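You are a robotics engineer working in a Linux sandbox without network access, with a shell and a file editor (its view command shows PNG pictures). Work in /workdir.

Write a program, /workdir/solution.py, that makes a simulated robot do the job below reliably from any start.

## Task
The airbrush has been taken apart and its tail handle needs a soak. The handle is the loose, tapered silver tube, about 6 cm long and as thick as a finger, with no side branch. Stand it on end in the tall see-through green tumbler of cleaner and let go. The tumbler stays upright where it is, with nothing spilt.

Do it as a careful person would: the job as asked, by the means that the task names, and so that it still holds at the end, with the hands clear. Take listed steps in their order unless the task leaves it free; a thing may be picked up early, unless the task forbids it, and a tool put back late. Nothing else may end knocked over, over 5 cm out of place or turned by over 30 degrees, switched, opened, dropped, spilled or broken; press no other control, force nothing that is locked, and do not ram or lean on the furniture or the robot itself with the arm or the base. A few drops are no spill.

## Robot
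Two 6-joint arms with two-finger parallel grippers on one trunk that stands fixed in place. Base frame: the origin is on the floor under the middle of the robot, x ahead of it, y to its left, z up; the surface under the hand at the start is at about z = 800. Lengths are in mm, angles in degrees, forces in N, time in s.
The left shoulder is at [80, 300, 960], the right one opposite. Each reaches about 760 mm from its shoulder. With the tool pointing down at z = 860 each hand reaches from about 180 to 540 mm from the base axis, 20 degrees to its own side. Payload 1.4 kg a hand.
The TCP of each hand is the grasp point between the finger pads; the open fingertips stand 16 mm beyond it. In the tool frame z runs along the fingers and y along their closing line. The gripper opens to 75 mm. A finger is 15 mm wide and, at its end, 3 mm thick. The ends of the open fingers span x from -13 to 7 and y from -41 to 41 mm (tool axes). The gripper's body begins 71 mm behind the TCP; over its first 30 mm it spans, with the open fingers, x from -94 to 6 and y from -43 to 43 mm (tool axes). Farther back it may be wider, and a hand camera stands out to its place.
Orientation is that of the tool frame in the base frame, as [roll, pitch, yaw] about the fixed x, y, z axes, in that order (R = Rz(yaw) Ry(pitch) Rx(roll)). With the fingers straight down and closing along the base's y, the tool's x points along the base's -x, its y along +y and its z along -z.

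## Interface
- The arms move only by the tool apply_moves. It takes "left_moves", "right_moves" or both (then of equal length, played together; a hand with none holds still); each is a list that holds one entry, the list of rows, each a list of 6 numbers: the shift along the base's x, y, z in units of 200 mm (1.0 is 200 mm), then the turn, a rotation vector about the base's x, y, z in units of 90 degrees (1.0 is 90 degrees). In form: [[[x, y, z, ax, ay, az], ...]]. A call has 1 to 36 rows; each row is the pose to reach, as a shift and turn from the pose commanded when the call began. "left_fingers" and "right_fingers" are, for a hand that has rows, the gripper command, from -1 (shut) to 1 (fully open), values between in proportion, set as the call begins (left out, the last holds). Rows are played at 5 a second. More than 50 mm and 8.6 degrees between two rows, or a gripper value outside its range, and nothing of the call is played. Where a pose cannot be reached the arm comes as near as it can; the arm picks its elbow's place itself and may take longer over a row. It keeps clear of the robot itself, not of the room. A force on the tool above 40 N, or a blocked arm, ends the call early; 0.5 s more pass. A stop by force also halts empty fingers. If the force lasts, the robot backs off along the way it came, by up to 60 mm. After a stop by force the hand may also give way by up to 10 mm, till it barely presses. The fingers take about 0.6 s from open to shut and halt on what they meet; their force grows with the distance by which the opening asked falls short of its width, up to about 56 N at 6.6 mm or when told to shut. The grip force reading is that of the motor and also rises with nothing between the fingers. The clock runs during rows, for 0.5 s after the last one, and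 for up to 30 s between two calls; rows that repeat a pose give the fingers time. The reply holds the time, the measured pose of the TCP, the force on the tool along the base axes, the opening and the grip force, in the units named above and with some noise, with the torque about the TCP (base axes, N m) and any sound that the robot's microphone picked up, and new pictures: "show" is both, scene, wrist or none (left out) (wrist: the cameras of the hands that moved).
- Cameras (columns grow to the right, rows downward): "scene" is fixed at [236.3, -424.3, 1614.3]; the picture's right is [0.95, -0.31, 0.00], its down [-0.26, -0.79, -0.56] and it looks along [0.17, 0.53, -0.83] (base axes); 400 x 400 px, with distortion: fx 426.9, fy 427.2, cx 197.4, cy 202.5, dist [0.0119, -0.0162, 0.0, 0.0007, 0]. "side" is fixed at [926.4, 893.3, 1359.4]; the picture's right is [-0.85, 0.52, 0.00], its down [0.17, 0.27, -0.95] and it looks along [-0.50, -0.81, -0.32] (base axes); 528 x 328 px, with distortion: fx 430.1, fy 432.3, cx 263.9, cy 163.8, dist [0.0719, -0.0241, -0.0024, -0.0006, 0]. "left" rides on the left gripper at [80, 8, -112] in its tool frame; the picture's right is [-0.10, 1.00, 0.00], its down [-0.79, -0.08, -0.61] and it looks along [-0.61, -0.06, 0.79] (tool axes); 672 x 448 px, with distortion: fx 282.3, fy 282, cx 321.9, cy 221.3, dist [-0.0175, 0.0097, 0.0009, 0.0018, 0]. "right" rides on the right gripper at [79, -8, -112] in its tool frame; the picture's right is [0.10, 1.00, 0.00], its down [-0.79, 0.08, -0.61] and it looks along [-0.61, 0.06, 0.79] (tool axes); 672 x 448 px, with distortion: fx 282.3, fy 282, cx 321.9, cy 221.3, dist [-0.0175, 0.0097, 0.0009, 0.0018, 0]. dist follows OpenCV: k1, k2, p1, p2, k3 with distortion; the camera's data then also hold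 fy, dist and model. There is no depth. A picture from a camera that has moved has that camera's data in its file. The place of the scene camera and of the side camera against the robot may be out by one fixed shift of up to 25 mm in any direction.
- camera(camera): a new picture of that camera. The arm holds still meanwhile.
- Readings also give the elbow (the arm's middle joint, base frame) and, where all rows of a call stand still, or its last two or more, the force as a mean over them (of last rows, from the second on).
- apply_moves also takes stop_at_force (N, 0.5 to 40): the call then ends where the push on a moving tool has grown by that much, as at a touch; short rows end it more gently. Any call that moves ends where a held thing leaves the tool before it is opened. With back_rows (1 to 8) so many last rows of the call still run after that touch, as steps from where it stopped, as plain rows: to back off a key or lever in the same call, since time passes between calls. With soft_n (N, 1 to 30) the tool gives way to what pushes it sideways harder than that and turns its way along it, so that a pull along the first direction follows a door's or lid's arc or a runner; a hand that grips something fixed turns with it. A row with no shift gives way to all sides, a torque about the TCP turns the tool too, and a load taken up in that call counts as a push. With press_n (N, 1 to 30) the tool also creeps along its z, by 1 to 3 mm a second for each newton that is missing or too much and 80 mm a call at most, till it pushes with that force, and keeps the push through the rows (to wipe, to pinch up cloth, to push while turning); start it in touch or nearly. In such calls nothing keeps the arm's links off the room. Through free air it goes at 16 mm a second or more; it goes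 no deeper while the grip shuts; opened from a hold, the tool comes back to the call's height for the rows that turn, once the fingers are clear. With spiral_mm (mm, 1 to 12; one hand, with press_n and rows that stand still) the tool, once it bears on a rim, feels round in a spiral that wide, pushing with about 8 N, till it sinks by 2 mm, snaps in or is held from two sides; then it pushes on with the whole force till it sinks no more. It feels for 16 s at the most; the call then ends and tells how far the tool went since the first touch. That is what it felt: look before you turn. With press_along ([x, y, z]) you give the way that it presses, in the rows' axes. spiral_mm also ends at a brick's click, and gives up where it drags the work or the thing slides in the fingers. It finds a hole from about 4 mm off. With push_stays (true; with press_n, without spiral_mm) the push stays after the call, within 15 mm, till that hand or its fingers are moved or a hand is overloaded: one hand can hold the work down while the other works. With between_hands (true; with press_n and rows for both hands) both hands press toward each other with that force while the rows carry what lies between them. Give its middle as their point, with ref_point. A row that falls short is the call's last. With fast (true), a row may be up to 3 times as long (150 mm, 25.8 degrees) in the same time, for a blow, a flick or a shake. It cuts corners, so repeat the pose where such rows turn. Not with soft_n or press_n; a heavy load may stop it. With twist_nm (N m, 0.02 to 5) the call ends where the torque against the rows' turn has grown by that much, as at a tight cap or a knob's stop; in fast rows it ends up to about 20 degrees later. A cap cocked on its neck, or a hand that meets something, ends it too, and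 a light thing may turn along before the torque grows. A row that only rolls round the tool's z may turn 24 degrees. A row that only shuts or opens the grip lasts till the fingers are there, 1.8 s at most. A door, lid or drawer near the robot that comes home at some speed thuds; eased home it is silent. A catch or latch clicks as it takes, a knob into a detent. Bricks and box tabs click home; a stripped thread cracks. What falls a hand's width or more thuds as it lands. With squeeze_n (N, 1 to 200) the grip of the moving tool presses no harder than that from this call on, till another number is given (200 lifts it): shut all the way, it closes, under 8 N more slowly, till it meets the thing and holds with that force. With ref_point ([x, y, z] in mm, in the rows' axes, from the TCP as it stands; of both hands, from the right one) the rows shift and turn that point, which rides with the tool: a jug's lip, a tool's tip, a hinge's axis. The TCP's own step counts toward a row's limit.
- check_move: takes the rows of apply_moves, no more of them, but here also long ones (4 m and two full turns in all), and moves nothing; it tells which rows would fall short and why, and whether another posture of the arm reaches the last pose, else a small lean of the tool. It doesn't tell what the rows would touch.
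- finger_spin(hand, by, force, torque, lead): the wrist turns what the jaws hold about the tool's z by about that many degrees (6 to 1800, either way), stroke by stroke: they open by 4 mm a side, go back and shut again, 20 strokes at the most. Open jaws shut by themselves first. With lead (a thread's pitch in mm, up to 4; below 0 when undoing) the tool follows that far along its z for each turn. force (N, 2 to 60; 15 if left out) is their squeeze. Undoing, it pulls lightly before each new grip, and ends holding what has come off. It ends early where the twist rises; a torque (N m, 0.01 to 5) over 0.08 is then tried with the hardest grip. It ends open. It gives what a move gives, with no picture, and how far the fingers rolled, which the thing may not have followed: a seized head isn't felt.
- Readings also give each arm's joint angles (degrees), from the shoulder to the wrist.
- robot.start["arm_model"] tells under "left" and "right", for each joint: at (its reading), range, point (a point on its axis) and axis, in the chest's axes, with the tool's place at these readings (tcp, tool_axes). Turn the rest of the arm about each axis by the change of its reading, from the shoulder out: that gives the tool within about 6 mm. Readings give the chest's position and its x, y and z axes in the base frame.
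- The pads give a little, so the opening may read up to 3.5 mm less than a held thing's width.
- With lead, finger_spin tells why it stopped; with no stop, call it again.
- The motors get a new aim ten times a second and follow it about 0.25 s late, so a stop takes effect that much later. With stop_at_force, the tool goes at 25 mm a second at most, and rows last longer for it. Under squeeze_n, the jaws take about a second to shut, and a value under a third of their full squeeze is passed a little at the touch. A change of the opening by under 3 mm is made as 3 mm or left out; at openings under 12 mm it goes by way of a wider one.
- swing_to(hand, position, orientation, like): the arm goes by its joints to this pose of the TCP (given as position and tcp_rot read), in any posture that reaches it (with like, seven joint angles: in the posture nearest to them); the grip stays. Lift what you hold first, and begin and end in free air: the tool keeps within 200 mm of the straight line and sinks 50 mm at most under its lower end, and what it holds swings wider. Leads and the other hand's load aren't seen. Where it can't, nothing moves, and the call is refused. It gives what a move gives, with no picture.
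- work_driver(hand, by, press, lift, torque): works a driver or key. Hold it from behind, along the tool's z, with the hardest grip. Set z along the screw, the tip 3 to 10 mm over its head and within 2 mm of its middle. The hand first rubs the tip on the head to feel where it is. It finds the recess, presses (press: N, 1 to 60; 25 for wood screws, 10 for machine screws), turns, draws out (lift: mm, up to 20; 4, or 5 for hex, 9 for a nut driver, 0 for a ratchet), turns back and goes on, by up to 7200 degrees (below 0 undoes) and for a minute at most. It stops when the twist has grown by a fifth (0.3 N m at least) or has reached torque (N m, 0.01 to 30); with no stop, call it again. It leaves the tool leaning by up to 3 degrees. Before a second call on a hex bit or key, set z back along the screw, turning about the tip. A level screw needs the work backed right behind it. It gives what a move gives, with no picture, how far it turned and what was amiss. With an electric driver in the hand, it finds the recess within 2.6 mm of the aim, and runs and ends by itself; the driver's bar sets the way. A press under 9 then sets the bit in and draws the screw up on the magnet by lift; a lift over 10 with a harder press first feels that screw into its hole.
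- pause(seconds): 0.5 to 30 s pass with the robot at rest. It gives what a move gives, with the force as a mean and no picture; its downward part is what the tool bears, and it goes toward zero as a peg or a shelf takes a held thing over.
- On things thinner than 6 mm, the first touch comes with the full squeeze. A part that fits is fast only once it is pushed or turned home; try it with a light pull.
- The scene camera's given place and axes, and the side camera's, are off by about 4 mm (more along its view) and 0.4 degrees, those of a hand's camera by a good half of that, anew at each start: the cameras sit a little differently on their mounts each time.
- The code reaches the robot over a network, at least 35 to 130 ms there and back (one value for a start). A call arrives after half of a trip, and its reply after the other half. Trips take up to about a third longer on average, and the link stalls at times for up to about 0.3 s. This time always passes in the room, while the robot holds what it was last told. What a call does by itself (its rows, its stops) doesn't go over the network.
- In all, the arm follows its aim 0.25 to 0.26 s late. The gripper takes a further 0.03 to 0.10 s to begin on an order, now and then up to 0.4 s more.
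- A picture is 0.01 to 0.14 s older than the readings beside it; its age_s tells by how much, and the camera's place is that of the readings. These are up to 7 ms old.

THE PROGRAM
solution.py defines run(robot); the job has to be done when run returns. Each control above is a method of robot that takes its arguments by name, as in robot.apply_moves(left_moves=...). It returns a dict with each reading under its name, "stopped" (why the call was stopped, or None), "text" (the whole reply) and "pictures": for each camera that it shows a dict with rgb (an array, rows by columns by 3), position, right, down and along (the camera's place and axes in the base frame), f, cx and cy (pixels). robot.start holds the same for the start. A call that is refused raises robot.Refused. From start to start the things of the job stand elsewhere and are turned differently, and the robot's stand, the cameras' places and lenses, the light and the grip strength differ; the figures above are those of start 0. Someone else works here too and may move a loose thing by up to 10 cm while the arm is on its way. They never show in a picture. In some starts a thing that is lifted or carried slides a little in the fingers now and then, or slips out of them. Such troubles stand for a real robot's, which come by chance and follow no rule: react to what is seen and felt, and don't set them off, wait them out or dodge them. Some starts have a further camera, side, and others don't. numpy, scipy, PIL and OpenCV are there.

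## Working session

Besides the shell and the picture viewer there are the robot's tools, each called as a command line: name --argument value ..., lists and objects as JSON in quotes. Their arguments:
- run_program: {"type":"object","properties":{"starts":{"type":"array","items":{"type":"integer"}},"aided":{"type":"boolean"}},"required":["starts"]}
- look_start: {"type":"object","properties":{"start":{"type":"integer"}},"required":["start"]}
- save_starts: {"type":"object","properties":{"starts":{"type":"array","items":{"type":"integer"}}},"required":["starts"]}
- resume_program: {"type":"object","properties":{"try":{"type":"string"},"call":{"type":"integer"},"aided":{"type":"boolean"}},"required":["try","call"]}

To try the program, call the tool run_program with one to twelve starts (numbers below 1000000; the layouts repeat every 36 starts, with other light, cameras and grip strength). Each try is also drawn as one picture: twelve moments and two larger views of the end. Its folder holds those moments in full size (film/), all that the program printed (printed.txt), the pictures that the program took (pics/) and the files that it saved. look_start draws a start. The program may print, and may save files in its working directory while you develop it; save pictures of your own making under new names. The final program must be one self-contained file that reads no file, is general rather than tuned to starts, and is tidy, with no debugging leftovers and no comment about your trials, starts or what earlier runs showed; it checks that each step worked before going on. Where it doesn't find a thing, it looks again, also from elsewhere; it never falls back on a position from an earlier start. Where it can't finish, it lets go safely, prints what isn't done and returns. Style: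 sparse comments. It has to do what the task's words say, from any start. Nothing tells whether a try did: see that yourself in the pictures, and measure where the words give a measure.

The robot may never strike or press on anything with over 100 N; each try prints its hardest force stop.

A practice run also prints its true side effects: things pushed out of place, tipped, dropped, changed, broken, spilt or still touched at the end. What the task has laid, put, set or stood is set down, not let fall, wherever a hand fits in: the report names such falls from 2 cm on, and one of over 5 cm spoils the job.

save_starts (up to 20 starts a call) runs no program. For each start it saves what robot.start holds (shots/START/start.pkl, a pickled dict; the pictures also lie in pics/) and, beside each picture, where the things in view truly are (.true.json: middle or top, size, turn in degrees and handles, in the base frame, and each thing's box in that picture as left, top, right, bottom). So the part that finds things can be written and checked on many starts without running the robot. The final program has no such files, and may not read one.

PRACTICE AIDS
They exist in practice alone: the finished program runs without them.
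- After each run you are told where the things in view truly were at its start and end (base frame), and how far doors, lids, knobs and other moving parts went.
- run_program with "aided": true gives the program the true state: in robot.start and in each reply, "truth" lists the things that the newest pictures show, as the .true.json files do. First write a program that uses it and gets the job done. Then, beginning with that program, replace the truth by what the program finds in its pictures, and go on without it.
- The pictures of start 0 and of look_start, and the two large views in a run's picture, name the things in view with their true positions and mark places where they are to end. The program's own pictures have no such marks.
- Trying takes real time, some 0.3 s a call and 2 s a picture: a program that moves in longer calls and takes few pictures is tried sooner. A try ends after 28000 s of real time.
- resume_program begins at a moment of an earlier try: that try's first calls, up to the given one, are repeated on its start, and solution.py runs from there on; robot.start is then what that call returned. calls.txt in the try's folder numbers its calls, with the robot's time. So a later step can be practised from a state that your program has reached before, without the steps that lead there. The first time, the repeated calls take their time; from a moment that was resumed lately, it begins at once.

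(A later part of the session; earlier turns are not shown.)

```bash
cd /workdir && cat src/c_arm.py src/d_plan.py
```

```text
from b_vision import *  # STRIP


TRAVEL_HEIGHT = BENCH + TUMBLER_HEIGHT + 50
JOINT_LAG = np.array([0.25, 0.65, 0.35, 0.3, 0.3, 0.3])
HAND = np.vstack([
    box([-5, 7], [-16, 16], 16), box([-28, 7], [-20, 20], -10), box([-55, -25, 7], [-30, 0, 30], -35),
    box([-96, -60, -25, 8], [-48, -16, 16, 48], [-55, -90, -125]), box([60, 100], [-30, 0, 30], [-95, -135])])


class Setback(Exception):
    """A step did not work out."""


class Arm:
    """Moves by joint angles, aiming past each goal by what friction holds back."""

    def __init__(self, robot, side):
        self.robot, self.side = robot, side
        self.linkage = Linkage(robot.start, side)
        self.read(robot.start)
        self.command = self.angles
        self.lead = np.outer([-1, 1], JOINT_LAG)
        self.load = None
        picture = robot.start["pictures"][side]
        camera = np.column_stack([picture["right"], picture["down"], picture["along"]])
        self.mount = self.axes.T @ (picture["position"] - self.position), self.axes.T @ camera
        self.calibrated = False
        self.view_of(picture)

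    def read(self, reply):
        self.position = np.array(reply[f"{self.side}_position"], float)
        self.axes = Rotation.from_euler("xyz", reply[f"{self.side}_tcp_rot"], degrees=True).as_matrix()
        self.opening = reply[f"{self.side}_grip_width"]
        self.angles = self.linkage.angles(self.position, self.axes)

    def view_of(self, picture):
        view = View(picture, self.position, self.axes, self.mount, self.opening, self.load)
        if not self.calibrated and self.opening > 70 and (eye := locate_camera(view, self.opening)) is not None:
            view.eye_in_tool, self.mount, self.calibrated = eye, (eye, self.mount[1]), True
        return view

    def play(self, path, opening=None, **options):
        if opening is not None:
            options[f"{self.side}_fingers"] = opening / 37.5 - 1
        for first in range(0, len(path), 36):
            part = path[first:first + 36]
            position, axes = self.linkage.pose(self.command)
            rows = [np.r_[(p - position) / 200, turn_between(axes, a) / 90].tolist()
                    for p, a in map(self.linkage.pose, part)]
            reply = self.robot.apply_moves(**{f"{self.side}_moves": [rows]}, **options)
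            self.read(reply)
            self.command = self.angles if reply["stopped"] else part[-1]
            if reply["stopped"]:
                raise Setback(f"the {self.side} arm stopped: {reply['stopped']}")
        return reply

    def look(self):
        return self.view_of(self.play([self.command], show="wrist")["pictures"][self.side])

    def set_fingers(self, opening, rows=4, **options):
        self.play([self.command] * rows, opening, **options)

    def follow(self, route, opening=None, pace=24):
        """Ease through joint poses at about pace mm a row."""
        way = np.clip((route[-1] - (route[-2] if len(route) > 1 else self.angles)) / 0.2 + 0.5, 0, 1)
        share = np.array([1 - way, way])
        route = np.array([self.command, *route[:-1], route[-1] + (share * self.lead).sum(0)])
        poses = [self.linkage.pose(angles) for angles in route]
        lengths = [max(np.linalg.norm(q - p), 5.5 * np.linalg.norm(turn_between(a, b)), 1e-3)
                   for (p, a), (q, b) in zip(poses, poses[1:])]
        done = np.r_[0, np.cumsum(lengths)]
        rows = math.ceil(done[-1] / pace) + 1
        marks = done[-1] * np.sin(np.linspace(0, math.pi / 2, rows + 1)[1:]) ** 2
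        self.play(np.column_stack([np.interp(marks, done, joint) for joint in route.T]), opening)
        return share

    def goal(self, position, axes):
        if not self.linkage.reaches(position, axes, 0.5):
            raise Setback(f"the {self.side} arm does not reach")
        return self.linkage.angles(position, axes)

    def settle(self, position, axes, tolerance=1.2):
        """A short, slow move through free air, corrected until the hand is there."""
        goal = self.goal(position, axes)
        for _ in range(5):
            short = np.linalg.norm(position - self.position) < 20
            share = self.follow([goal], pace=6)
            if short:
                self.lead += 0.5 * (share == 1) * np.clip(goal - self.angles, -0.6, 0.6)
            if np.linalg.norm(position - self.position) < tolerance:
                break

    def touch_down(self, position, axes, limit):
        """Lower the soft arm in small steps, from this pose on, until the bench holds the fingertips back."""
        for depth in range(0, limit, 4):
            self.follow([self.goal(position - depth * UP, axes)], pace=4)
            if self.position[2] > position[2] - depth + 4.5:
                return
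        raise Setback("the bench was not felt")

    def lowest(self, position, axes):
        shape = HAND if self.load is None else np.vstack([HAND, self.load])
        return position[2] + (shape @ axes[2]).min()

    def rise(self, angles, height=TRAVEL_HEIGHT):
        """Joint poses that lead up, as straight as they can, until the hand and its load clear a height."""
        route = [angles]
        while self.lowest(*(pose := self.linkage.pose(route[-1]))) < height and len(route) < 80:
            higher = pose[0] + 4 * UP, pose[1]
            route.append(self.linkage.angles(*higher) if self.linkage.reaches(*higher, 5)
                         else route[-1] - [0, 0.4, 0, 0, 0, 0])
        return route

    def above(self, position, axes, height):
        return self.linkage.pose(self.rise(self.goal(position, axes), self.lowest(position, axes) + height)[-1])

    def travel(self, position, axes, opening=None):
        up, down = self.rise(self.angles), self.rise(self.goal(position, axes))[::-1]
        across = np.linspace(up[-1], down[0], 21)
        sag = max(TRAVEL_HEIGHT - self.lowest(*self.linkage.pose(angles)) for angles in across)
        across[:, 1] -= max(sag, 0) / 7 * np.sin(np.linspace(0, math.pi, 21))
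        self.follow([*up[1:], *across[1:-1], *down], opening)
from c_arm import *  # STRIP


PINCH = np.array([-1.0, 0.0, 16.0])
THIN_END = 13.0
HANG = 19


@dataclass
class Grip:
    """Where along the handle it is pinched, and how the hand is turned, tilted and leant sideways to it."""
    along: float
    turn: float
    tilt: float
    lean: float
    cost: float

    @property
    def endwise(self):
        return abs(self.turn) == 90

    @property
    def width(self):
        return HANDLE_LENGTH if self.endwise else 2 * np.interp(self.along, *HANDLE_PROFILE)

    @property
    def opening(self):
        return min(self.width + 17, 75)

    def pose(self, handle):
        heading = handle.heading + self.turn
        axes = rotation(self.lean * level(heading)) @ attitude(heading, self.tilt)
        return handle.point(self.along) - UP - axes @ PINCH, axes

    def ends(self):
        """The thin and the thick end of the held handle, in the tool frame."""
        axes = self.pose(Handle(np.zeros(3), wrap(4 * self.turn) / -4))[1]
        way = (level(0) + 0.05 * UP) @ axes
        return PINCH + np.outer([-self.along, HANDLE_LENGTH - self.along], way)


# The more the hand tilts at the bench, the steeper and deeper its fingers enter the tumbler.
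STANDING_GRIPS = sorted(
    (Grip(THIN_END, turn, tilt, lean, abs(turn) + 0.5 * (28 - tilt) + 0.6 * abs(lean))
     for turn, tilt, lean in box([0, -6, 6], [28, 22], [0, -5, 5, -10, 10])), key=lambda g: g.cost)
CARRYING_GRIPS = sorted(
    (Grip(HANDLE_LENGTH / 2 + 3 * (abs(turn) != 90), turn, tilt, lean,
          25 * (abs(turn) == 90) + 0.15 * abs(tilt) + abs(lean))
     for turn, tilt, lean in box([0, 180, -90, 90], range(-52, 29, 8), [0, -8, 8, -16, 16, -22, 22])
     if abs(turn) != 90 or lean == 0), key=lambda g: g.cost)


def clearance(position, axes, foot):
    points = position + HAND @ axes.T - foot
    return np.hypot(np.maximum(np.hypot(*points.T[:2]) - TUMBLER_RIM, 0),
                    np.maximum(points[:, 2] - TUMBLER_HEIGHT, 0)).min()


def grip_cost(arm, grip, handle, foot):
    pose = grip.pose(handle)
    margin = arm.linkage.margin(*pose)
    if margin < 1.5:
        return math.inf
    room = clearance(*pose, foot) - 25 * grip.endwise
    return grip.cost + max(0, 10 - margin) + 0.7 * max(0, 35 - room) if room > 7 else math.inf


def best_grip(arm, grips, handle, foot):
    cost, grip = min(((grip_cost(arm, g, handle, foot), g) for g in grips), key=lambda pair: pair[0])
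    return cost, grip if cost < math.inf else None


def dip_pose(arm, tumbler, splay, hang, height=None, back=0.0):
    """The hand over the tumbler with the pinch at a height above the rim, or as deep as the fingers fit.

    splay is the angle between fingers and handle, hang how far the handle's foot swings toward the arm.
    """
    outward = heading_of(tumbler.foot - arm.linkage.origin)
    slope = splay - hang
    ahead = min(12, 6 + 50 * math.sin(math.radians(hang)))
    if height is None:
        c, s, _ = level(max(slope, 44))
        height = ((FINGERTIP - PINCH)[0] - (ahead + 13) * c) / s
    axes = attitude(outward + 180, -slope)
    pinch = tumbler.foot + (TUMBLER_HEIGHT + height) * UP + ahead * level(outward) + back * level(outward - 140)
    return pinch - axes @ PINCH, rotation(-tumbler.lean) @ axes


def best_hang(arm, tumbler, splay, height=None, back=0.0, margin=6):
    return next((hang for hang in range(HANG, -16, -2)
                 if arm.linkage.reaches(*dip_pose(arm, tumbler, splay, hang, height, back), margin)), None)


def viewpoint(arm, point, height, tilts):
    """A pose at this height from which the point shows clear of the fingers."""
    outward = heading_of(point - arm.linkage.origin)
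    for tilt in tilts:
        axes = attitude(outward + 180, tilt)
        eye, ray = axes @ arm.mount[0], axes @ [-0.35, 0, 1]
        position = point + ray * (height + eye[2] - point[2]) / ray[2] - eye
        if arm.linkage.reaches(position, axes, 5):
            return position, axes
    return None
```

```bash
cd /workdir && cat src/e_job.py dev/hooks.py dev/build.py dev/sum.py dev/show.py dev/t6.py dev/t7.py dev/ev.py
```

```text
from d_plan import *  # STRIP


LYING = BENCH + HANDLE_AXIS_HEIGHT
SURVEY = [("right", 540, -40), ("left", 540, 80), ("right", 620, -220), ("left", 620, 260)]


class Job:
    def __init__(self, robot):
        self.arms = {side: Arm(robot, side) for side in ("right", "left")}
        self.arm = None
        self.tumbler = None
        self.views = []
        self.grip = None

    def use(self, arm):
        if self.arm not in (None, arm):
            self.park(self.arm)
        self.arm = arm

    def park(self, arm):
        outward = math.copysign(15, arm.linkage.origin[1])
        arm.travel(arm.linkage.origin + 290 * level(outward) + 30 * UP, attitude(outward + 180, -8))

    def survey(self, side, x, y):
        self.use(self.arms[side])
        point = np.array([x, y, LYING])
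        self.arm.travel(*viewpoint(self.arm, point, BENCH + 210, range(-16, -60, -4)), 8)
        view = self.arm.look()
        self.views.append(view)
        self.tumbler = find_tumbler(view, point, 350) or self.tumbler
        return find_handles(view, point, 300)

    def inspect(self, point):
        """Look straight down on a place; returns the handle if it surely lies about there."""
        for arm in sorted(self.arms.values(), key=lambda a: a is not self.arm):
            if pose := viewpoint(arm, point, TRAVEL_HEIGHT + 10, range(12, -25, -4)):
                self.use(arm)
                arm.travel(*pose, 75)
                view = arm.look()
                self.tumbler = find_tumbler(view, point, 200) or self.tumbler
                return next((h for h in find_handles(view, np.r_[point[:2], LYING], 160) if h.fits), None)
        return None

    def locate(self, hint):
        handle = None if hint is None else self.inspect(hint)
        for place in SURVEY:
            if handle and self.tumbler:
                return handle
            for guess in self.survey(*place)[:2]:
                handle = handle or self.inspect(guess.middle)
        raise Setback("the tumbler was not found" if handle else "the handle was not found")

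    def finisher(self):
        """The arms that can dip the handle well, or else the nearer one."""
        good = [arm for arm in self.arms.values() if (best_hang(arm, self.tumbler, 65, margin=12) or 0) >= 11]
        return good or [min(self.arms.values(), key=lambda a: np.linalg.norm(a.linkage.origin - self.tumbler.foot))]

    def bare(self, spots):
        ring = np.array([r * level(a) for r in (10, 25, 40, 55) for a in range(0, 360, 15)])
        wood = 0
        for view in self.views:
            pixels = view.project(spots[:, None] + ring)
            wood = np.maximum(wood, abs(sample(view.grey, pixels)) < 0.25)
        return wood.mean(1) > 0.93

    def resting_places(self):
        """Ways to lay the handle on bare wood so that it can be taken for standing, the best first."""
        spots = box(range(400, 600, 25), range(-250, 251, 50), LYING)
        spots = spots[self.bare(spots) & (np.linalg.norm(spots - self.tumbler.foot, axis=1) > 125)]
        places = [Handle(spot, heading) for spot in spots for heading in range(-180, 180, 15)]
        arms = self.finisher()
        ease = [min(25, max(arm.linkage.margin(*STANDING_GRIPS[0].pose(place)) for arm in arms))
                - 0.02 * np.linalg.norm(place.middle - spots.mean(0)) for place in places]
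        return [places[i] for i in np.argsort(ease)[::-1]]

    def choose(self, handle):
        foot = self.tumbler.foot
        for arms, grips in ((self.finisher(), STANDING_GRIPS), (self.arms.values(), CARRYING_GRIPS)):
            (_, grip), arm = min(((best_grip(a, grips, handle, foot), a) for a in arms), key=lambda o: o[0][0])
            if grip:
                return arm, grip
        raise Setback("the handle lies out of reach")

    def spot_handle(self, expected, radius):
        view = self.arm.look()
        handle = next((h for h in find_handles(view, expected.middle, radius) if h.fits and h.tapers), None)
        if handle is None:
            raise Setback("the handle is no longer where it lay")
        self.hint = handle.middle
        return handle, view

    def pick(self, handle):
        for _ in range(4):
            arm, grip = self.choose(handle)
            self.use(arm)
            handle.middle[2] = LYING
            arm.travel(*arm.above(*grip.pose(handle), 42), grip.opening)
            handle, view = self.spot_handle(handle, 140)
            self.tumbler = find_tumbler(view, handle.middle, 170) or self.tumbler
            chosen, grip = self.choose(handle)
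            position, axes = grip.pose(handle)
            if (chosen is arm and np.linalg.norm((position - arm.position)[:2]) < 30
                    and np.linalg.norm(turn_between(axes, arm.axes)) < 20):
                break
        else:
            raise Setback("no steady approach to the handle")
        for _ in range(3):
            arm.settle(*arm.above(*grip.pose(handle), 12), 2)
            handle, _ = self.spot_handle(handle, 70)
            arm.settle(*arm.above(*grip.pose(handle), 6), 1.5)
            position, axes = grip.pose(handle)
            arm.touch_down(position - 2 * UP, axes, 25)
            handle, view = self.spot_handle(handle, 70)
            miss = handle.point(grip.along) - arm.position - arm.axes @ PINCH
            ahead, aside = (miss @ level(handle.heading + turn) for turn in (0, 90))
            log('miss', ahead, aside, miss[2])  # STRIP
            if abs(ahead) < (2 if grip.along == THIN_END else 4) and abs(aside) < 4:
                break
        else:
            raise Setback("the fingers did not come down around the handle")
        self.grip, self.source = grip, handle
        arm.set_fingers(0, 7, squeeze_n=25)
        self.width = arm.opening
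        arm.look()  # STRIP
        arm.load = grip.ends()
        self.check_hold()
        arm.follow(arm.rise(arm.angles, BENCH + 50), pace=10)
        self.check_hold()
        arm.look()  # STRIP

    def check_hold(self):
        if abs(self.arm.opening - self.grip.width) > 3:
            raise Setback("the handle is not in the fingers as it should be")

    def let_go(self):
        self.arm.set_fingers(self.arm.opening + 5)
        self.arm.set_fingers(self.grip.opening, 2)
        self.arm.load = self.grip = None

    def lay_down(self, places):
        arm, grip = self.arm, self.grip
        place = next((p for p in places if grip_cost(arm, grip, p, self.tumbler.foot) < grip.cost + 5), self.source)
        position, axes = grip.pose(place)
        arm.travel(*arm.above(position, axes, 30))
        self.hint = place.middle
        arm.touch_down(*arm.above(position, axes, 12), 45)
        self.let_go()

    def dip(self, splay, height=None, back=0.0):
        hang = best_hang(self.arm, self.tumbler, splay, height, back)
        if hang is None:
            raise Setback("the tumbler is out of this arm's reach")
        return dip_pose(self.arm, self.tumbler, splay, hang, height, back)

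    def insert(self):
        arm = self.arm
        splay = 93 - self.grip.tilt
        foot = self.tumbler.foot
        beside = foot + 46 * UP + 75 * level(heading_of(foot - arm.linkage.origin) - 90)
        arm.travel(*viewpoint(arm, beside, TRAVEL_HEIGHT + 55, range(-20, -60, -4)))
        view = arm.look()
        self.check_hold()
        tumbler = find_tumbler(view, foot, 180)
        if tumbler is None:
            raise Setback("the tumbler is no longer where it stood")
        self.tumbler = tumbler
        for height, back in ((80, 80), (70, 0), (30, 0), (6, 0), (None, 0)):
            for _ in range(3):
                arm.settle(*self.dip(splay - back / 6, height, back), 6 if back else 2.5 if height else 1.5)
                view = arm.look()
                self.check_hold()
                tumbler = track_tumbler(view, self.tumbler)
                if tumbler is None:
                    raise Setback("the tumbler is no longer where it stood")
                self.tumbler = tumbler
                log('dip', height, self.dip(splay, height)[0] - arm.position)  # STRIP
                if back or np.linalg.norm(self.dip(splay, height)[0] - arm.position) < 4:
                    break
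        probe(self, splay)  # STRIP
        arm.set_fingers(arm.opening + 4.5, 6)
        arm.load = self.grip = None
        arm.look()  # STRIP
        arm.settle(*self.dip(splay, 30), 6)
        arm.look()  # STRIP
        arm.travel(*self.dip(splay, 60, 30), 75)
        arm.look()  # STRIP

    def work(self):
        self.hint = None
        for _ in range(6):
            try:
                self.pick(self.locate(self.hint))
                if self.grip.along == THIN_END:
                    self.insert()
                    return
                self.lay_down(self.resting_places())
            except Setback as setback:
                print(f"Trying again: {setback}.")
                if self.grip and self.arm.opening > 2:
                    self.lay_down([])
                elif self.grip:
                    self.let_go()


def run(robot):
    job = Job(robot)
    for arm in job.arms.values():
        if arm.side == "left":
            job.park(arm)
    job.work()
    job.park(job.arm)


import pickle, sys, traceback
np.set_printoptions(precision=1, suppress=True, linewidth=200, floatmode='fixed')
SHOTS, TRUTH, NOW = [], {}, [0, 0]
def log(*a):
    with open('log.txt', 'a') as f:
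        print('%3d %5.1f' % tuple(NOW), *['%.2f' % x if isinstance(x, float) else x for x in a], file=f)
def _truth(reply):
    o = ''
    for t in reply.get('truth') or []:
        if t['name'] in ('airbrush handle', 'rinse tumbler'):
            TRUTH[t['name']] = t
            o += ' %s%s y%s t%s' % (t['name'][0].upper(), np.array(t['centre']), t.get('yaw'), t.get('tilt'))
    return o
class Spy:
    def __init__(self, robot):
        self.robot, self.start, self.Refused = robot, robot.start, robot.Refused
    def apply_moves(self, **k):
        r = self.robot.apply_moves(**k)
        self.last = r
        side = 'left' if 'left_moves' in k else 'right'
        NOW[0] += 1; NOW[1] = r['time']
        names = [f.name for f in traceback.extract_stack()[:-2] if f.name not in ('_look', 'run', 'work', '<module>', '_run_code', '_run_module_as_main')]
        self.where = '/'.join(names)
        log(' ', side[0], self.where, np.array(r[side + '_position']), 'w%.1f' % r[side + '_grip_width'], r['stopped'] or '', _truth(r) if 'show' in k else '',
            *[l for l in r['text'].split('\n') if 'sound' in l.lower() or 'heard' in l.lower()])
        return r
    def __getattr__(self, n):
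        return getattr(self.robot, n)
_old_look = Arm.look
def _look(self):
    v = _old_look(self)
    r = self.robot.last
    pic = dict(r['pictures'][self.side]); pic.pop('rgb')
    SHOTS.append(dict(tag=self.robot.where, call=NOW[0], side=self.side, pic=pic, position=self.position, axes=self.axes, opening=self.opening, truth=r.get('truth'), mount=self.mount, load=self.load))
    return v
Arm.look = _look
def _wrap(name, show):
    old = globals()[name]
    def new(*a, **k):
        out = old(*a, **k)
        log(name, show(new, out))
        return out
    globals()[name] = new
def _t(f, out):
    t = f.best
    return t and '%s lean%s sc%.2f %s %s' % (t.foot, t.lean[:2], t.score, t.debug[1], 'ok' if out else 'REJECTED')
_wrap('find_tumbler', _t); _wrap('track_tumbler', _t)
_wrap('find_handles', lambda f, out: ' | '.join('%s hd%.0f pr%.2f %s %s' % (h.middle, h.heading, h.promise, 'FITS' * int(h.fits), h.debug) for h in (out or sorted(f.all, key=lambda h: -h.promise)[:1])))
_old_choose = Job.choose
def _choose(self, *a):
    out = _old_choose(self, *a); log('choose', out[0].side, np.array([out[1].along, out[1].turn, out[1].tilt, out[1].lean])); return out
Job.choose = _choose
_old_run = run
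def run(robot):
    try:
        _old_run(Spy(robot))
    finally:
        pickle.dump(SHOTS, open('shots.pkl', 'wb'))
def probe(job, splay): pass
import glob,sys,re
dev=len(sys.argv)>1
out=[]
for f in sorted(glob.glob('src/[a-z]_*.py')):
    for l in open(f):
        if l.rstrip().endswith('# STRIP') and (not dev or l.startswith('from ')): continue
        out.append(l)
s=''.join(out)
if dev:
    s+=open('dev/hooks.py').read()
    for extra in sys.argv[2:]: s+='\n'+open(extra).read()
open('solution.py','w').write(s); compile(s,'solution.py','exec'); print(s.count('\n'),'lines')
import sys,glob,re
for d in sorted(glob.glob('runs/%s*'%sys.argv[1]),key=lambda d:(d[:8],int(d.split('start')[1]))):
    L=open(d+'/log.txt').read().split('\n'); o=[];last=None;A=R=None
    for l in L:
        if 'choose' in l:
            c=' '.join(l.split()[3:]).replace('.0','')
            if c!=last: o.append(c); last=c
        elif 'pick/set_f' in l or 'grasp/set_f' in l: w=re.search(r' w([\d.-]+)',l)[1]; o.append('W'+w)
        elif 'stopped' in l: o.append('STOP@'+l.split()[0])
        elif re.search('insert|lay_down|pick/follow',l) and 'set_f' not in l and float(re.search(r' w([\d.-]+)',l)[1])<12:
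            w2=re.search(r' w([\d.-]+)',l)[1]
            if w2!=w: o.append('w%s@%s'%(w2,l.split()[0])); w=w2
    print(d[5:],L[-2].split()[:2],*o)
# show.py cols scale x0,y0,x1,y1 run:calls|tag ...
from ev import *
x0,y0,x1,y1=map(int,sys.argv[3].split(',')); ims=[]
for a in sys.argv[4:]:
    r,c=a.split(':')
    for x in (shots('runs/'+r,'',[int(i) for i in c.split(',')]) if c[:1].isdigit() else shots('runs/'+r,c)):
        ims.append(label(x['bgr'][y0:y1,x0:x1],'%d/%d'%(x['start'],x['call'])))
mont(ims,'view/a.png',int(sys.argv[1]),float(sys.argv[2]))
from ev import *
ims=[]
for a in sys.argv[1:]:
    r,c=a.split(':')
    for x in shots('runs/'+r,'',[int(i) for i in c.split(',')]):
        v=x['view'];T=x['T'].get('rinse tumbler')-[0,0,46]
        find_tumbler(v,T,150); t=find_tumbler.best
        if t is None: ims.append(label(x['bgr'][:300,170:470],x['call']));continue
        snap.debug,sup=t.debug
        print(x['start'],x['call'],t.foot-T,t.lean[:2],sup,'%.2f'%t.score)
        ims.append(label(draw(x['pic']['rgb'],pad=30,size=380),x['call']))
mont(ims,'view/a.png',4,1)
from ev import *
from d_plan import *
E=[]
last=None
for x in shots('runs/'+sys.argv[1],'insert'):
    if x['opening']>10 or len(x['T'])==0: last=None; continue
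    load=STANDING_GRIPS[0].ends()
    v=View(x['pic'],x['position'],x['axes'],x['mount'],x['opening'],load); T=x['T']['rinse tumbler']; A=x['T']['airbrush handle']; t0=time.time()
    if last is None or x['call']>call+12 or x['start']!=st: find_tumbler(v,T-46*UP,150); t=find_tumbler.best; print('\n',x['start'],x['call'],end=': ')
    else: track_tumbler(v,last); t=track_tumbler.best
    st,call=x['start'],x['call']
    if t is None: print('none',end=''); continue
    last=t; d=v.position+rotation(t.lean)@v.axes@load.mean(0)-t.foot-46*UP
    h=heading_of(v.axes[:,2]); B=np.array([level(h),level(h+90),UP])
    print('(%3.0f %3.0f %3.0f)'%tuple(B@(d-(A-T))),'l%2.0f,%2.0f'%tuple(t.lean[:2]),'%.2f'%t.score,end=' | ')
print('%.1fs'%(time.time()-t0))
import sys,pickle,glob,json,time,os
sys.path[:0]=['dev','src']
from b_vision import *
from mont import mont
np.set_printoptions(precision=1,suppress=True,linewidth=200,floatmode='fixed',sign=' ')
def pose(d,side): return np.array(d[side+'_position']),Rotation.from_euler('xyz',d[side+'_tcp_rot'],degrees=True).as_matrix()
def startview(d,side):
    p,R=pose(d,side);c=d['pictures'][side]
    m=(R.T@(c['position']-p),R.T@np.column_stack([c['right'],c['down'],c['along']]))
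    return View(c,p,R,m,75)
_m={}
def mount(s,side):
    if (s,side) not in _m:
        v=startview(pickle.load(open(f'shots/{s}/start.pkl','rb')),side); _m[s,side]=(locate_camera(v,75),v.camera_in_tool)
    return _m[s,side]
def draw(rgb,sc=4,pad=12,size=None):
    px,n,res,f,cuts=snap.debug; ok=np.isfinite(px).all(1); 
    x0,y0=np.maximum(px[ok].min(0)-pad,0).astype(int); x1,y1=np.minimum(px[ok].max(0)+pad,rgb.shape[1::-1]).astype(int)
    if size: sc=size/max(x1-x0,y1-y0)
    im=cv2.resize(rgb[y0:y1,x0:x1,::-1],None,fx=sc,fy=sc,interpolation=cv2.INTER_CUBIC)
    for p,w in zip(px[ok],f[ok]): cv2.circle(im,tuple(np.rint((p-[x0,y0]+.5)*sc-.5).astype(int).tolist()),1,(0,255,0) if w>.4 else (0,0,255),-1)
    return im
def shots(pat,tag='',calls=None):
    for f in sorted(glob.glob(pat+'/shots.pkl')):
        s=int(f.split('start')[1].split('/')[0])
        pics=sorted((p for p in glob.glob(os.path.dirname(f)+'/pics/*.png') if not os.path.basename(p).startswith('000')),key=lambda p:int(os.path.basename(p).split('_')[0]))
        for x,p in zip(pickle.load(open(f,'rb')),pics):
            if tag not in x['tag'] or (calls and x['call'] not in calls): continue
            if 'rgb' not in x['pic']: x['pic']['rgb']=cv2.imread(p)[...,::-1]
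            x['bgr']=np.ascontiguousarray(x['pic']['rgb'][...,::-1]); x['file']=p
            x['start']=s; x['T']={t['name']:np.array(t['centre']) for t in x.get('truth') or []}
            x['view']=View(x['pic'],x['position'],x['axes'],x.get('mount') or mount(s,x['side']),x['opening'],x.get('load')); yield x
def label(im,t):
    im=im.copy(); cv2.putText(im,str(t),(2,11),0,.4,(255,255,255),1); return im
```

```bash
cd /workdir && ls runs | tail -30 && cut -c1-260 runs/013_start47/log.txt | grep -v "settle/follow\|touch_down" | head -120; cat runs/013_start47/printed.txt
```

```text
006_start10
007_start10
008_start0
008_start2
009_start0
009_start8
010_start2
010_start4
011_start2
011_start5
012_start1
012_start10
012_start11
012_start12
012_start13
012_start14
012_start3
012_start4
012_start6
012_start7
012_start8
012_start9
013_start15
013_start16
013_start17
013_start39
013_start46
013_start47
013_start49
013_start7
  1   2.5   l park/travel/follow [338.5 375.3 990.3] w75.0  
  2   6.1   r locate/survey/travel/follow [ 450.8  -80.3 1009.9] w8.1  
  3   6.9   r locate/survey/look [ 450.8  -80.3 1010.2] w8.1   A[ 480.0 -106.0  805.0] y0.0 t93 R[557.0 -30.0 846.0] y64.0 t0
  3   6.9 find_tumbler [563.7 -40.1 796.5] lean[-1.6 -2.3] sc0.55 [0.7 0.8 0.7 0.4] ok
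  3   6.9 find_handles [ 470.6 -101.9  798.8] hd82 pr0.85 FITS ex0.94 gl0.16 sz0.98 tp1.35 wh1.06 al0.90
  4  10.8   r locate/inspect/travel/follow [ 435.9 -110.5  951.3] w75.0  
  5  11.6   r locate/inspect/look [ 435.1 -111.0  950.6] w75.0   A[ 480.0 -106.0  805.0] y0.0 t93 R[557.0 -30.0 846.0] y64.0 t0
  5  11.6 find_tumbler [562.1 -48.1 800.7] lean[-1.3 -1.3] sc0.56 [0.7 0.8 0.7 0.4] ok
  5  11.6 find_handles [ 474.8 -110.9  805.2] hd82 pr0.88 FITS ex0.94 gl0.17 sz1.00 tp1.29 wh1.04 al0.93
  5  11.6 choose right [13.0  0.0 28.0  0.0]
  6  20.5   r pick/travel/follow [ 470.0 -135.9  860.0] w25.5  
  7  21.4   r pick/spot_handle/look [ 469.9 -135.7  859.8] w25.5   A[ 480.0 -106.0  805.0] y0.0 t93 R[557.0 -30.0 846.0] y64.0 t0
  7  21.4 find_handles [ 484.1 -112.1  802.3] hd84 pr0.82 FITS ex0.92 gl0.35 sz0.99 tp1.41 wh1.02 al0.89
  7  21.4 find_tumbler [ 443.6 -150.7  806.9] lean[-3.5  5.9] sc0.20 [0.8 0.0 0.3 0.1] REJECTED
  7  21.4 choose right [13.0  0.0 28.0  0.0]
  9  25.4   r pick/spot_handle/look [ 482.8 -136.8  827.4] w25.5   A[ 480.0 -106.0  805.0] y0.0 t93 R[557.0 -30.0 846.0] y64.0 t0
  9  25.4 find_handles [ 486.7 -110.4  802.1] hd84 pr0.81 FITS ex0.91 gl0.48 sz1.00 tp1.39 wh1.00 al0.88
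 14  31.9   r pick/spot_handle/look [ 485.6 -133.8  817.7] w25.5   A[ 480.0 -106.0  805.0] y0.0 t93 R[557.0 -30.0 846.0] y64.0 t0
 14  31.9 find_handles [ 485.9 -107.3  803.6] hd84 pr0.81 FITS ex0.92 gl0.53 sz1.01 tp1.43 wh1.00 al0.88
 14  31.9 miss 1.51 2.40 0.38
 15  34.8   r pick/set_fingers [ 484.9 -133.9  817.2] w8.1  
 16  35.6   r pick/look [ 485.0 -133.9  817.2] w8.1   A[ 482.0 -106.0  805.0] y1.0 t93 R[557.0 -30.0 846.0] y64.0 t0
 17  38.1   r pick/follow [ 485.1 -134.2  868.8] w8.1  
 18  38.9   r pick/look [ 485.1 -134.2  868.8] w8.1   A[ 482.0 -106.0  856.0] y1.0 t93 R[557.0 -30.0 846.0] y64.0 t0
 19  46.3   r insert/travel/follow [ 510.5 -138.4  995.1] w8.1  
 20  47.1   r insert/look [ 510.5 -138.3  995.1] w8.1   A[ 509.0 -143.0  968.0] y112.0 t40 R[557.0 -30.0 846.0] y64.0 t0
 20  47.1 find_tumbler [568.8 -32.9 796.6] lean[-2.8 -2.0] sc0.44 [0.7 0.8 0.8 0.3] REJECTED
 21  55.3   r lay_down/travel/follow [ 481.9 -132.3  846.4] w8.1  
 28  64.5   r lay_down/let_go/set_fingers [ 488.6 -130.4  817.5] w12.9  
 29  65.5   r lay_down/let_go/set_fingers [ 491.8 -130.5  818.1] w24.9  
 30  73.3   r locate/inspect/travel/follow [ 454.2 -114.9  957.7] w75.0  
 31  74.3   r locate/inspect/travel/follow [ 454.1 -114.9  957.6] w75.0  
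 32  75.1   r locate/inspect/look [ 454.1 -114.9  957.6] w75.0   A[ 483.0 -100.0  805.0] y1.0 t93 R[557.0 -30.0 846.0] y64.0 t0
 32  75.1 find_tumbler [552.6 -48.3 795.1] lean[-3.7  3.2] sc0.48 [0.8 0.8 0.4 0.3] ok
 32  75.1 find_handles [480.1 -99.9 801.7] hd84 pr0.88 FITS ex0.93 gl0.17 sz0.99 tp1.14 wh1.05 al0.94
 32  75.1 choose right [13.0  0.0 28.0  0.0]
 33  84.0   r pick/travel/follow [ 475.6 -124.3  859.2] w26.1  
 34  84.8   r pick/spot_handle/look [ 475.6 -124.2  858.8] w26.1   A[ 483.0 -100.0  805.0] y1.0 t93 R[557.0 -30.0 846.0] y64.0 t0
 34  84.8 find_handles [ 486.0 -108.9  811.5] hd86 pr0.78 FITS ex0.89 gl0.34 sz1.04 tp1.32 wh1.01 al0.88
 34  84.8 find_tumbler [571.5 -43.5 798.6] lean[-0.9 -4.8] sc0.59 [0.6 0.8 0.7 0.5] ok
 34  84.8 choose right [13.0  0.0 28.0  0.0]
 36  88.4   r pick/spot_handle/look [ 484.3 -133.6  840.8] w26.1   A[ 483.0 -100.0  805.0] y1.0 t93 R[557.0 -30.0 846.0] y64.0 t0
 36  88.4 find_handles [ 488.8 -105.0  806.2] hd86 pr0.80 FITS ex0.89 gl0.34 sz0.97 tp1.22 wh1.00 al0.90
 37  96.3   r locate/inspect/travel/follow [ 457.8 -115.4  954.3] w75.0  
 38  97.2   r locate/inspect/look [ 457.8 -115.5  954.2] w75.0   A[ 483.0 -100.0  805.0] y1.0 t93 R[557.0 -30.0 846.0] y64.0 t0
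 38  97.2 find_tumbler [549.8 -49.6 797.0] lean[-4.2  4.1] sc0.52 [0.8 0.8 0.5 0.3] ok
 38  97.2 find_handles [ 479.6 -100.0  804.4] hd84 pr0.88 FITS ex0.93 gl0.17 sz1.00 tp1.22 wh1.03 al0.94
 38  97.2 choose right [13.0  0.0 28.0  0.0]
 39 106.0   r pick/travel/follow [ 475.2 -124.0  859.5] w24.9  
 40 106.8   r pick/spot_handle/look [ 475.5 -124.4  859.2] w24.9   A[ 483.0 -100.0  805.0] y1.0 t93 R[557.0 -30.0 846.0] y64.0 t0
 40 106.8 find_handles [ 486.1 -107.7  808.0] hd86 pr0.79 FITS ex0.90 gl0.33 sz1.02 tp1.32 wh1.01 al0.88
 40 106.8 find_tumbler [571.4 -43.9 798.2] lean[-0.9 -4.8] sc0.57 [0.6 0.8 0.6 0.5] ok
 40 106.8 choose right [13.0  0.0 28.0  0.0]
 42 110.6   r pick/spot_handle/look [ 485.7 -132.5  836.9] w24.9   A[ 483.0 -100.0  805.0] y1.0 t93 R[557.0 -30.0 846.0] y64.0 t0
 42 110.6 find_handles [ 489.0 -105.2  806.3] hd86 pr0.79 FITS ex0.89 gl0.39 sz0.99 tp1.24 wh1.00 al0.88
 43 118.5   r locate/inspect/travel/follow [ 456.6 -114.5  954.1] w74.7  
 44 119.3   r locate/inspect/look [ 456.6 -114.6  953.8] w74.7   A[ 483.0 -100.0  805.0] y1.0 t93 R[557.0 -30.0 846.0] y64.0 t0
 44 119.3 find_tumbler [552.0 -48.3 796.0] lean[-3.7  3.6] sc0.50 [0.8 0.8 0.3 0.3] ok
 44 119.3 find_handles [ 480.4 -100.0  802.1] hd84 pr0.89 FITS ex0.93 gl0.18 sz0.99 tp1.14 wh1.05 al0.95
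 44 119.3 choose right [13.0  0.0 28.0  0.0]
 45 128.1   r pick/travel/follow [ 476.7 -124.4  861.2] w25.8  
 46 128.9   r pick/spot_handle/look [ 476.6 -124.4  861.1] w25.8   A[ 483.0 -100.0  805.0] y1.0 t93 R[557.0 -30.0 846.0] y64.0 t0
 46 128.9 find_handles [ 485.8 -106.3  808.7] hd86 pr0.77 FITS ex0.90 gl0.34 sz1.02 tp1.27 wh1.01 al0.86
 46 128.9 find_tumbler [571.4 -43.3 798.1] lean[-0.9 -4.8] sc0.59 [0.6 0.8 0.7 0.5] ok
 46 128.9 choose right [13.0  0.0 28.0  0.0]
 48 132.3   r pick/spot_handle/look [ 484.3 -131.0  837.9] w25.8   A[ 483.0 -100.0  805.0] y1.0 t93 R[557.0 -30.0 846.0] y64.0 t0
 48 132.3 find_handles [ 488.8 -105.8  806.9] hd86 pr0.79 FITS ex0.90 gl0.38 sz0.99 tp1.27 wh1.00 al0.88
 54 140.1   r pick/spot_handle/look [ 485.2 -131.0  817.7] w25.8   A[ 483.0 -100.0  805.0] y1.0 t93 R[557.0 -30.0 846.0] y64.0 t0
 54 140.1 find_handles [ 489.8 -103.0  804.8] hd86 pr0.80 FITS ex0.92 gl0.50 sz0.99 tp1.33 wh0.99 al0.88
 54 140.1 miss 3.39 -2.59 1.59
 57 144.4   r pick/spot_handle/look [ 488.5 -127.1  831.0] w25.8   A[ 483.0 -100.0  805.0] y1.0 t93 R[557.0 -30.0 846.0] y64.0 t0
 57 144.4 find_handles [ 488.3 -101.6  801.8] hd86 pr0.76 FITS ex0.88 gl0.47 sz0.98 tp1.28 wh0.99 al0.87
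 63 152.6   r pick/spot_handle/look [ 488.0 -125.9  818.3] w25.8   A[ 483.0 -100.0  805.0] y1.0 t93 R[557.0 -30.0 846.0] y64.0 t0
 63 152.6 find_handles [ 488.9 -102.0  802.2] hd86 pr0.79 FITS ex0.91 gl0.57 sz1.00 tp1.23 wh0.99 al0.88
 64 160.8   r locate/inspect/travel/follow [ 454.9 -110.7  954.1] w75.0  
 65 161.6   r locate/inspect/look [ 454.9 -110.7  954.0] w75.0   A[ 483.0 -100.0  805.0] y1.0 t93 R[557.0 -30.0 846.0] y64.0 t0
 65 161.6 find_tumbler [560.8 -43.1 800.2] lean[-1.5 -1.0] sc0.48 [0.7 0.8 0.8 0.3] ok
 65 161.6 find_handles [ 478.7 -100.2  804.3] hd84 pr0.84 FITS ex0.91 gl0.18 sz1.00 tp1.12 wh1.04 al0.93
 65 161.6 choose right [13.0  0.0 28.0  0.0]
 66 170.6   r pick/travel/follow [ 475.7 -125.4  861.8] w24.9  
 67 171.4   r pick/spot_handle/look [ 475.6 -125.3  861.9] w24.9   A[ 483.0 -100.0  805.0] y1.0 t93 R[557.0 -30.0 846.0] y64.0 t0
 67 171.4 find_handles [ 486.0 -108.2  806.7] hd86 pr0.79 FITS ex0.91 gl0.34 sz1.01 tp1.35 wh1.00 al0.87
 67 171.4 find_tumbler [571.6 -43.6 798.2] lean[-0.9 -4.8] sc0.61 [0.6 0.8 0.7 0.5] ok
 67 171.4 choose right [13.0  0.0 28.0  0.0]
 69 175.2   r pick/spot_handle/look [ 484.1 -133.5  833.0] w24.9   A[ 483.0 -100.0  805.0] y1.0 t93 R[557.0 -30.0 846.0] y64.0 t0
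 69 175.2 find_handles [ 489.4 -105.3  805.4] hd86 pr0.80 FITS ex0.91 gl0.43 sz0.99 tp1.28 wh0.99 al0.89
 73 180.4   r pick/spot_handle/look [ 488.8 -129.8  818.1] w25.2   A[ 483.0 -100.0  805.0] y1.0 t93 R[557.0 -30.0 846.0] y64.0 t0
 73 180.4 find_handles [ 489.4 -102.1  802.2] hd85 pr0.80 FITS ex0.91 gl0.52 sz0.98 tp1.25 wh0.99 al0.88
 73 180.4 miss 2.98 1.60 -1.37
 75 183.6   r pick/spot_handle/look [ 487.5 -126.0  831.5] w24.9   A[ 483.0 -100.0  805.0] y1.0 t93 R[557.0 -30.0 846.0] y64.0 t0
 75 183.6 find_handles [ 488.5 -102.1  803.5] hd86 pr0.77 FITS ex0.88 gl0.48 sz1.01 tp1.23 wh1.01 al0.87
 76 191.8   r locate/inspect/travel/follow [ 458.0 -111.7  953.2] w75.0  
 77 192.6   r locate/inspect/look [ 458.0 -111.7  953.1] w75.0   A[ 483.0 -100.0  805.0] y1.0 t93 R[557.0 -30.0 846.0] y64.0 t0
 77 192.6 find_tumbler [553.4 -47.3 795.9] lean[-3.6  3.1] sc0.49 [0.8 0.8 0.4 0.3] ok
 77 192.6 find_handles [ 478.7 -100.2  805.6] hd84 pr0.88 FITS ex0.94 gl0.17 sz1.00 tp1.20 wh1.03 al0.94
 77 192.6 choose right [13.0  0.0 28.0  0.0]
 78 201.4   r pick/travel/follow [ 476.3 -124.6  861.8] w24.9  
 79 202.2   r pick/spot_handle/look [ 476.2 -124.6  861.8] w24.9   A[ 483.0 -100.0  805.0] y1.0 t93 R[557.0 -30.0 846.0] y64.0 t0
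 79 202.2 find_handles [ 485.8 -107.1  808.4] hd86 pr0.78 FITS ex0.91 gl0.34 sz1.02 tp1.35 wh1.00 al0.86
 79 202.2 find_tumbler [571.3 -43.3 798.1] lean[-0.9 -4.7] sc0.58 [0.6 0.8 0.6 0.5] ok
 79 202.2 choose right [13.0  0.0 28.0  0.0]
 81 205.8   r pick/spot_handle/look [ 484.1 -132.1  833.0] w24.9   A[ 483.0 -100.0  805.0] y1.0 t93 R[557.0 -30.0 846.0] y64.0 t0
 81 205.8 find_handles [ 489.2 -105.4  804.7] hd86 pr0.79 FITS ex0.90 gl0.44 sz0.98 tp1.29 wh0.99 al0.89
 87 213.2   r pick/spot_handle/look [ 484.7 -129.9  817.6] w25.2   A[ 483.0 -100.0  805.0] y1.0 t93 R[557.0 -30.0 846.0] y64.0 t0
 87 213.2 find_handles [ 489.6 -102.6  800.4] hd86 pr0.80 FITS ex0.92 gl0.52 sz0.97 tp1.40 wh0.99 al0.87
 87 213.2 miss 3.00 -3.16 -2.63
 89 216.5   r pick/spot_handle/look [ 487.0 -127.7  829.8] w24.9   A[ 483.0 -100.0  805.0] y1.0 t93 R[557.0 -30.0 846.0] y64.0 t0
 89 216.5 find_handles [ 488.6 -101.5  804.7] hd86 pr0.78 FITS ex0.90 gl0.48 sz1.03 tp1.27 wh1.00 al0.87
 95 224.9   r pick/spot_handle/look [ 487.6 -126.0  818.2] w25.2   A[ 483.0 -100.0  805.0] y1.0 t93 R[557.0 -30.0 846.0] y64.0 t0
 95 224.9 find_handles [ 489.0 -102.3  800.7] hd86 pr0.79 FITS ex0.92 gl0.58 sz0.97 tp1.39 wh0.98 al0.87
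 95 224.9 miss -0.92 0.36 -2.91
 96 228.0   r pick/set_fingers [ 489.6 -126.3  817.8] w8.1  
 97 228.8   r pick/look [ 489.6 -126.3  817.8] w8.1   A[ 486.0 -100.0  805.0] y2.0 t93 R[557.0 -30.0 846.0] y64.0 t0
 98 231.3   r pick/follow [ 489.6 -126.4  869.0] w8.1  
 99 232.1   r pick/look [ 489.7 -126.4  869.1] w8.1   A[ 485.0 -100.0  856.0] y2.0 t93 R[557.0 -30.0 846.0] y64.0 t0
100 239.3   r insert/travel/follow [ 517.9 -133.6  995.3] w8.1  
101 240.1   r insert/look [ 517.9 -133.5  995.3] w8.1   A[ 517.0 -137.0  970.0] y111.0 t41 R[557.0 -30.0 846.0] y64.0 t0
101 240.1 find_tumbler [567.2 -33.1 797.4] lean[-2.9 -1.8] sc0.47 [0.6 0.7 0.7 0.3] ok
103 244.7   r insert/look [ 537.3 -104.9  982.8] w8.1   A[ 541.0 -106.0  956.0] y119.0 t32 R[557.0 -30.0 846.0] y64.0 t0
103 244.7 track_tumbler [561.9 -30.4 798.8] lean[-3.6 -2.6] sc0.50 [0.6 0.7 0.7 0.3] ok
Trying again: the tumbler is no longer where it stood.
Trying again: the handle is no longer where it lay.
Trying again: the handle is no longer where it lay.
Trying again: the handle is no longer where it lay.
Trying again: the handle is no longer where it lay.
Trying again: the tumbler is no longer where it stood.
```

View /workdir/start0/pics/000_scene.png

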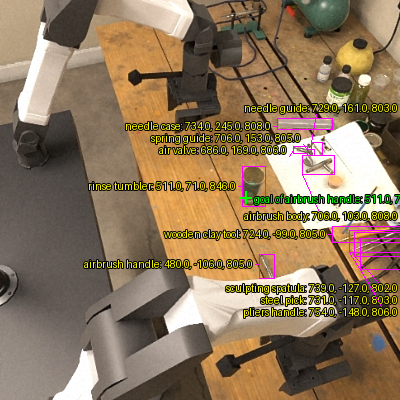

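```bash
cd /workdir && tail -22 runs/013_start47/log.txt | cut -c1-220; python3 dev/show.py 3 1.2 150,0,500,380 013_start47:5,36,63,101,103,105
```

```text
100 239.3   r insert/travel/follow [ 517.9 -133.6  995.3] w8.1  
101 240.1   r insert/look [ 517.9 -133.5  995.3] w8.1   A[ 517.0 -137.0  970.0] y111.0 t41 R[557.0 -30.0 846.0] y64.0 t0
101 240.1 find_tumbler [567.2 -33.1 797.4] lean[-2.9 -1.8] sc0.47 [0.6 0.7 0.7 0.3] ok
102 243.9   r insert/settle/follow [ 537.2 -104.6  982.6] w8.1  
103 244.7   r insert/look [ 537.3 -104.9  982.8] w8.1   A[ 541.0 -106.0  956.0] y119.0 t32 R[557.0 -30.0 846.0] y64.0 t0
103 244.7 track_tumbler [561.9 -30.4 798.8] lean[-3.6 -2.6] sc0.50 [0.6 0.7 0.7 0.3] ok
103 244.7 dip 80 [24.4 74.4 -1.6]
104 248.6   r insert/settle/follow [561.4 -31.1 974.8] w8.1  
105 249.6   r insert/settle/follow [561.7 -30.9 973.2] w8.1  
106 250.4   r insert/look [561.7 -31.0 973.1] w8.1   A[570.0 -30.0 948.0] y118.0 t19 R[557.0 -30.0 846.0] y64.0 t0
106 250.4 track_tumbler [551.7 -28.8 801.4] lean[-4.6 -2.0] sc0.35 [0.5 0.4 0.0 0.4] REJECTED
107 258.6   r lay_down/travel/follow [ 488.0 -126.7  856.7] w8.1  
108 259.8   r lay_down/travel/follow [ 486.7 -126.9  845.7] w8.1  
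109 261.4   r lay_down/touch_down/follow [ 487.5 -127.4  829.8] w8.1  
110 262.6   r lay_down/touch_down/follow [ 486.9 -126.8  825.9] w8.1  
111 263.6   r lay_down/touch_down/follow [ 487.6 -127.2  821.2] w8.1  
112 264.8   r lay_down/touch_down/follow [ 487.4 -126.5  818.4] w8.1  
113 266.0   r lay_down/touch_down/follow [ 488.4 -126.1  817.8] w8.1  
114 267.5   r lay_down/touch_down/follow [ 488.8 -125.4  817.5] w8.1  
115 269.1   r lay_down/let_go/set_fingers [ 488.9 -125.3  817.5] w13.2  
116 270.3   r lay_down/let_go/set_fingers [ 492.5 -125.0  818.3] w25.2  
117 276.5   r park/travel/follow [ 340.2 -375.0  991.9] w25.2  
```

View /workdir/view/a.png

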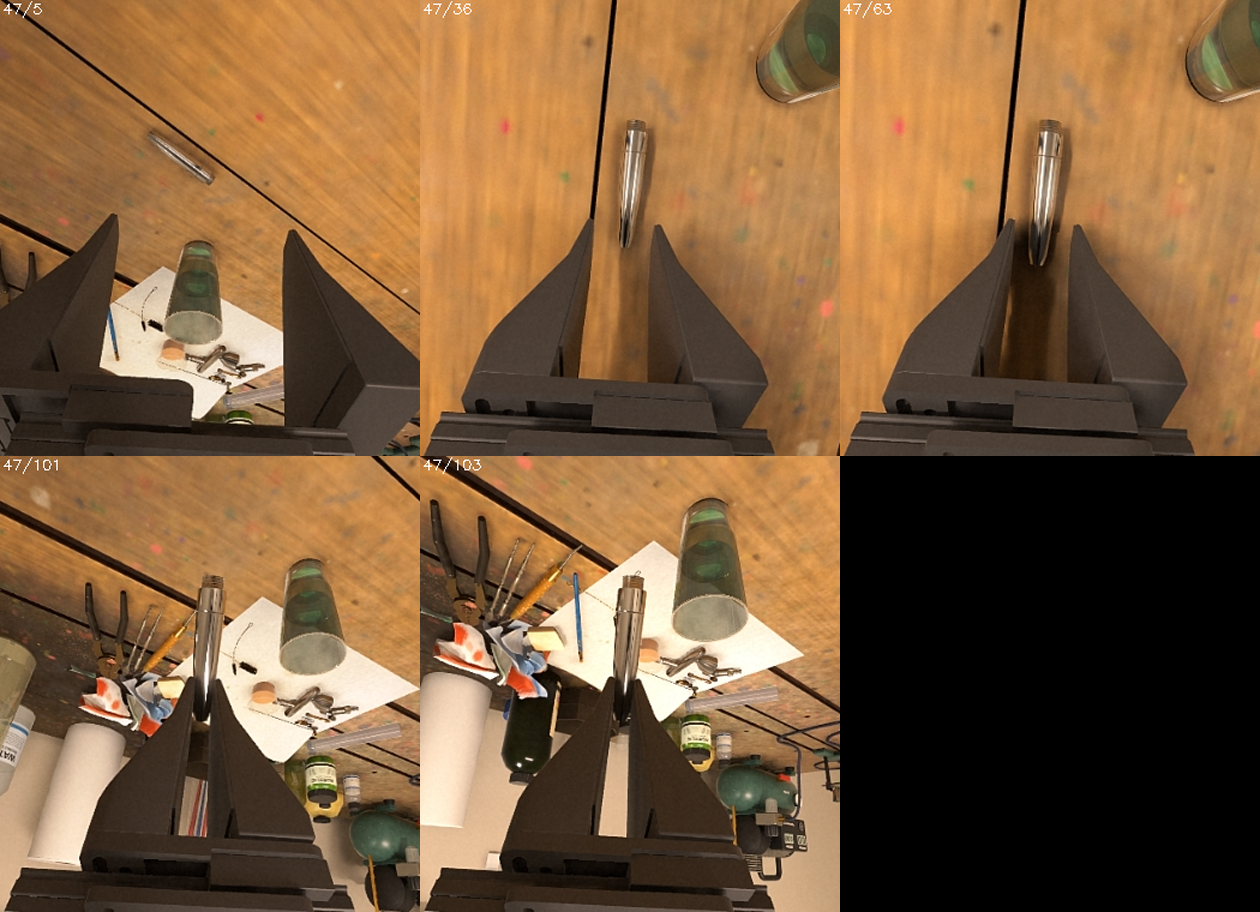

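```bash
cd /workdir && python3 dev/t6.py 013_start47:5,20,101,103,106 013_start39:20,21,22,23,24,25
```

```text
47 5 [  5.1 -18.0   0.7] [-1.2 -1.3] [ 0.7  0.8  0.7  0.4] 0.56
47 20 [12.2 -2.6 -3.6] [-2.7 -2.0] [ 0.6  0.8  0.7  0.3] 0.44
47 101 [10.2 -3.0 -2.4] [-2.8 -1.8] [ 0.6  0.7  0.7  0.3] 0.47
47 103 [ -6.1 -11.5   1.3] [-7.5  1.5] [ 0.7  0.8  0.5  0.3] 0.51
47 106 [ 54.2  50.1  14.8] [ 2.9  4.3] [ 0.1  0.3  0.4  0.5] 0.36
39 20 [-4.3  4.1  2.8] [-0.6  2.8] [ 0.7  0.6  0.5  0.5] 0.56
39 22 [  5.2  10.0   2.1] [ 0.3  2.1] [ 0.7  0.8  0.7  0.2] 0.33
```

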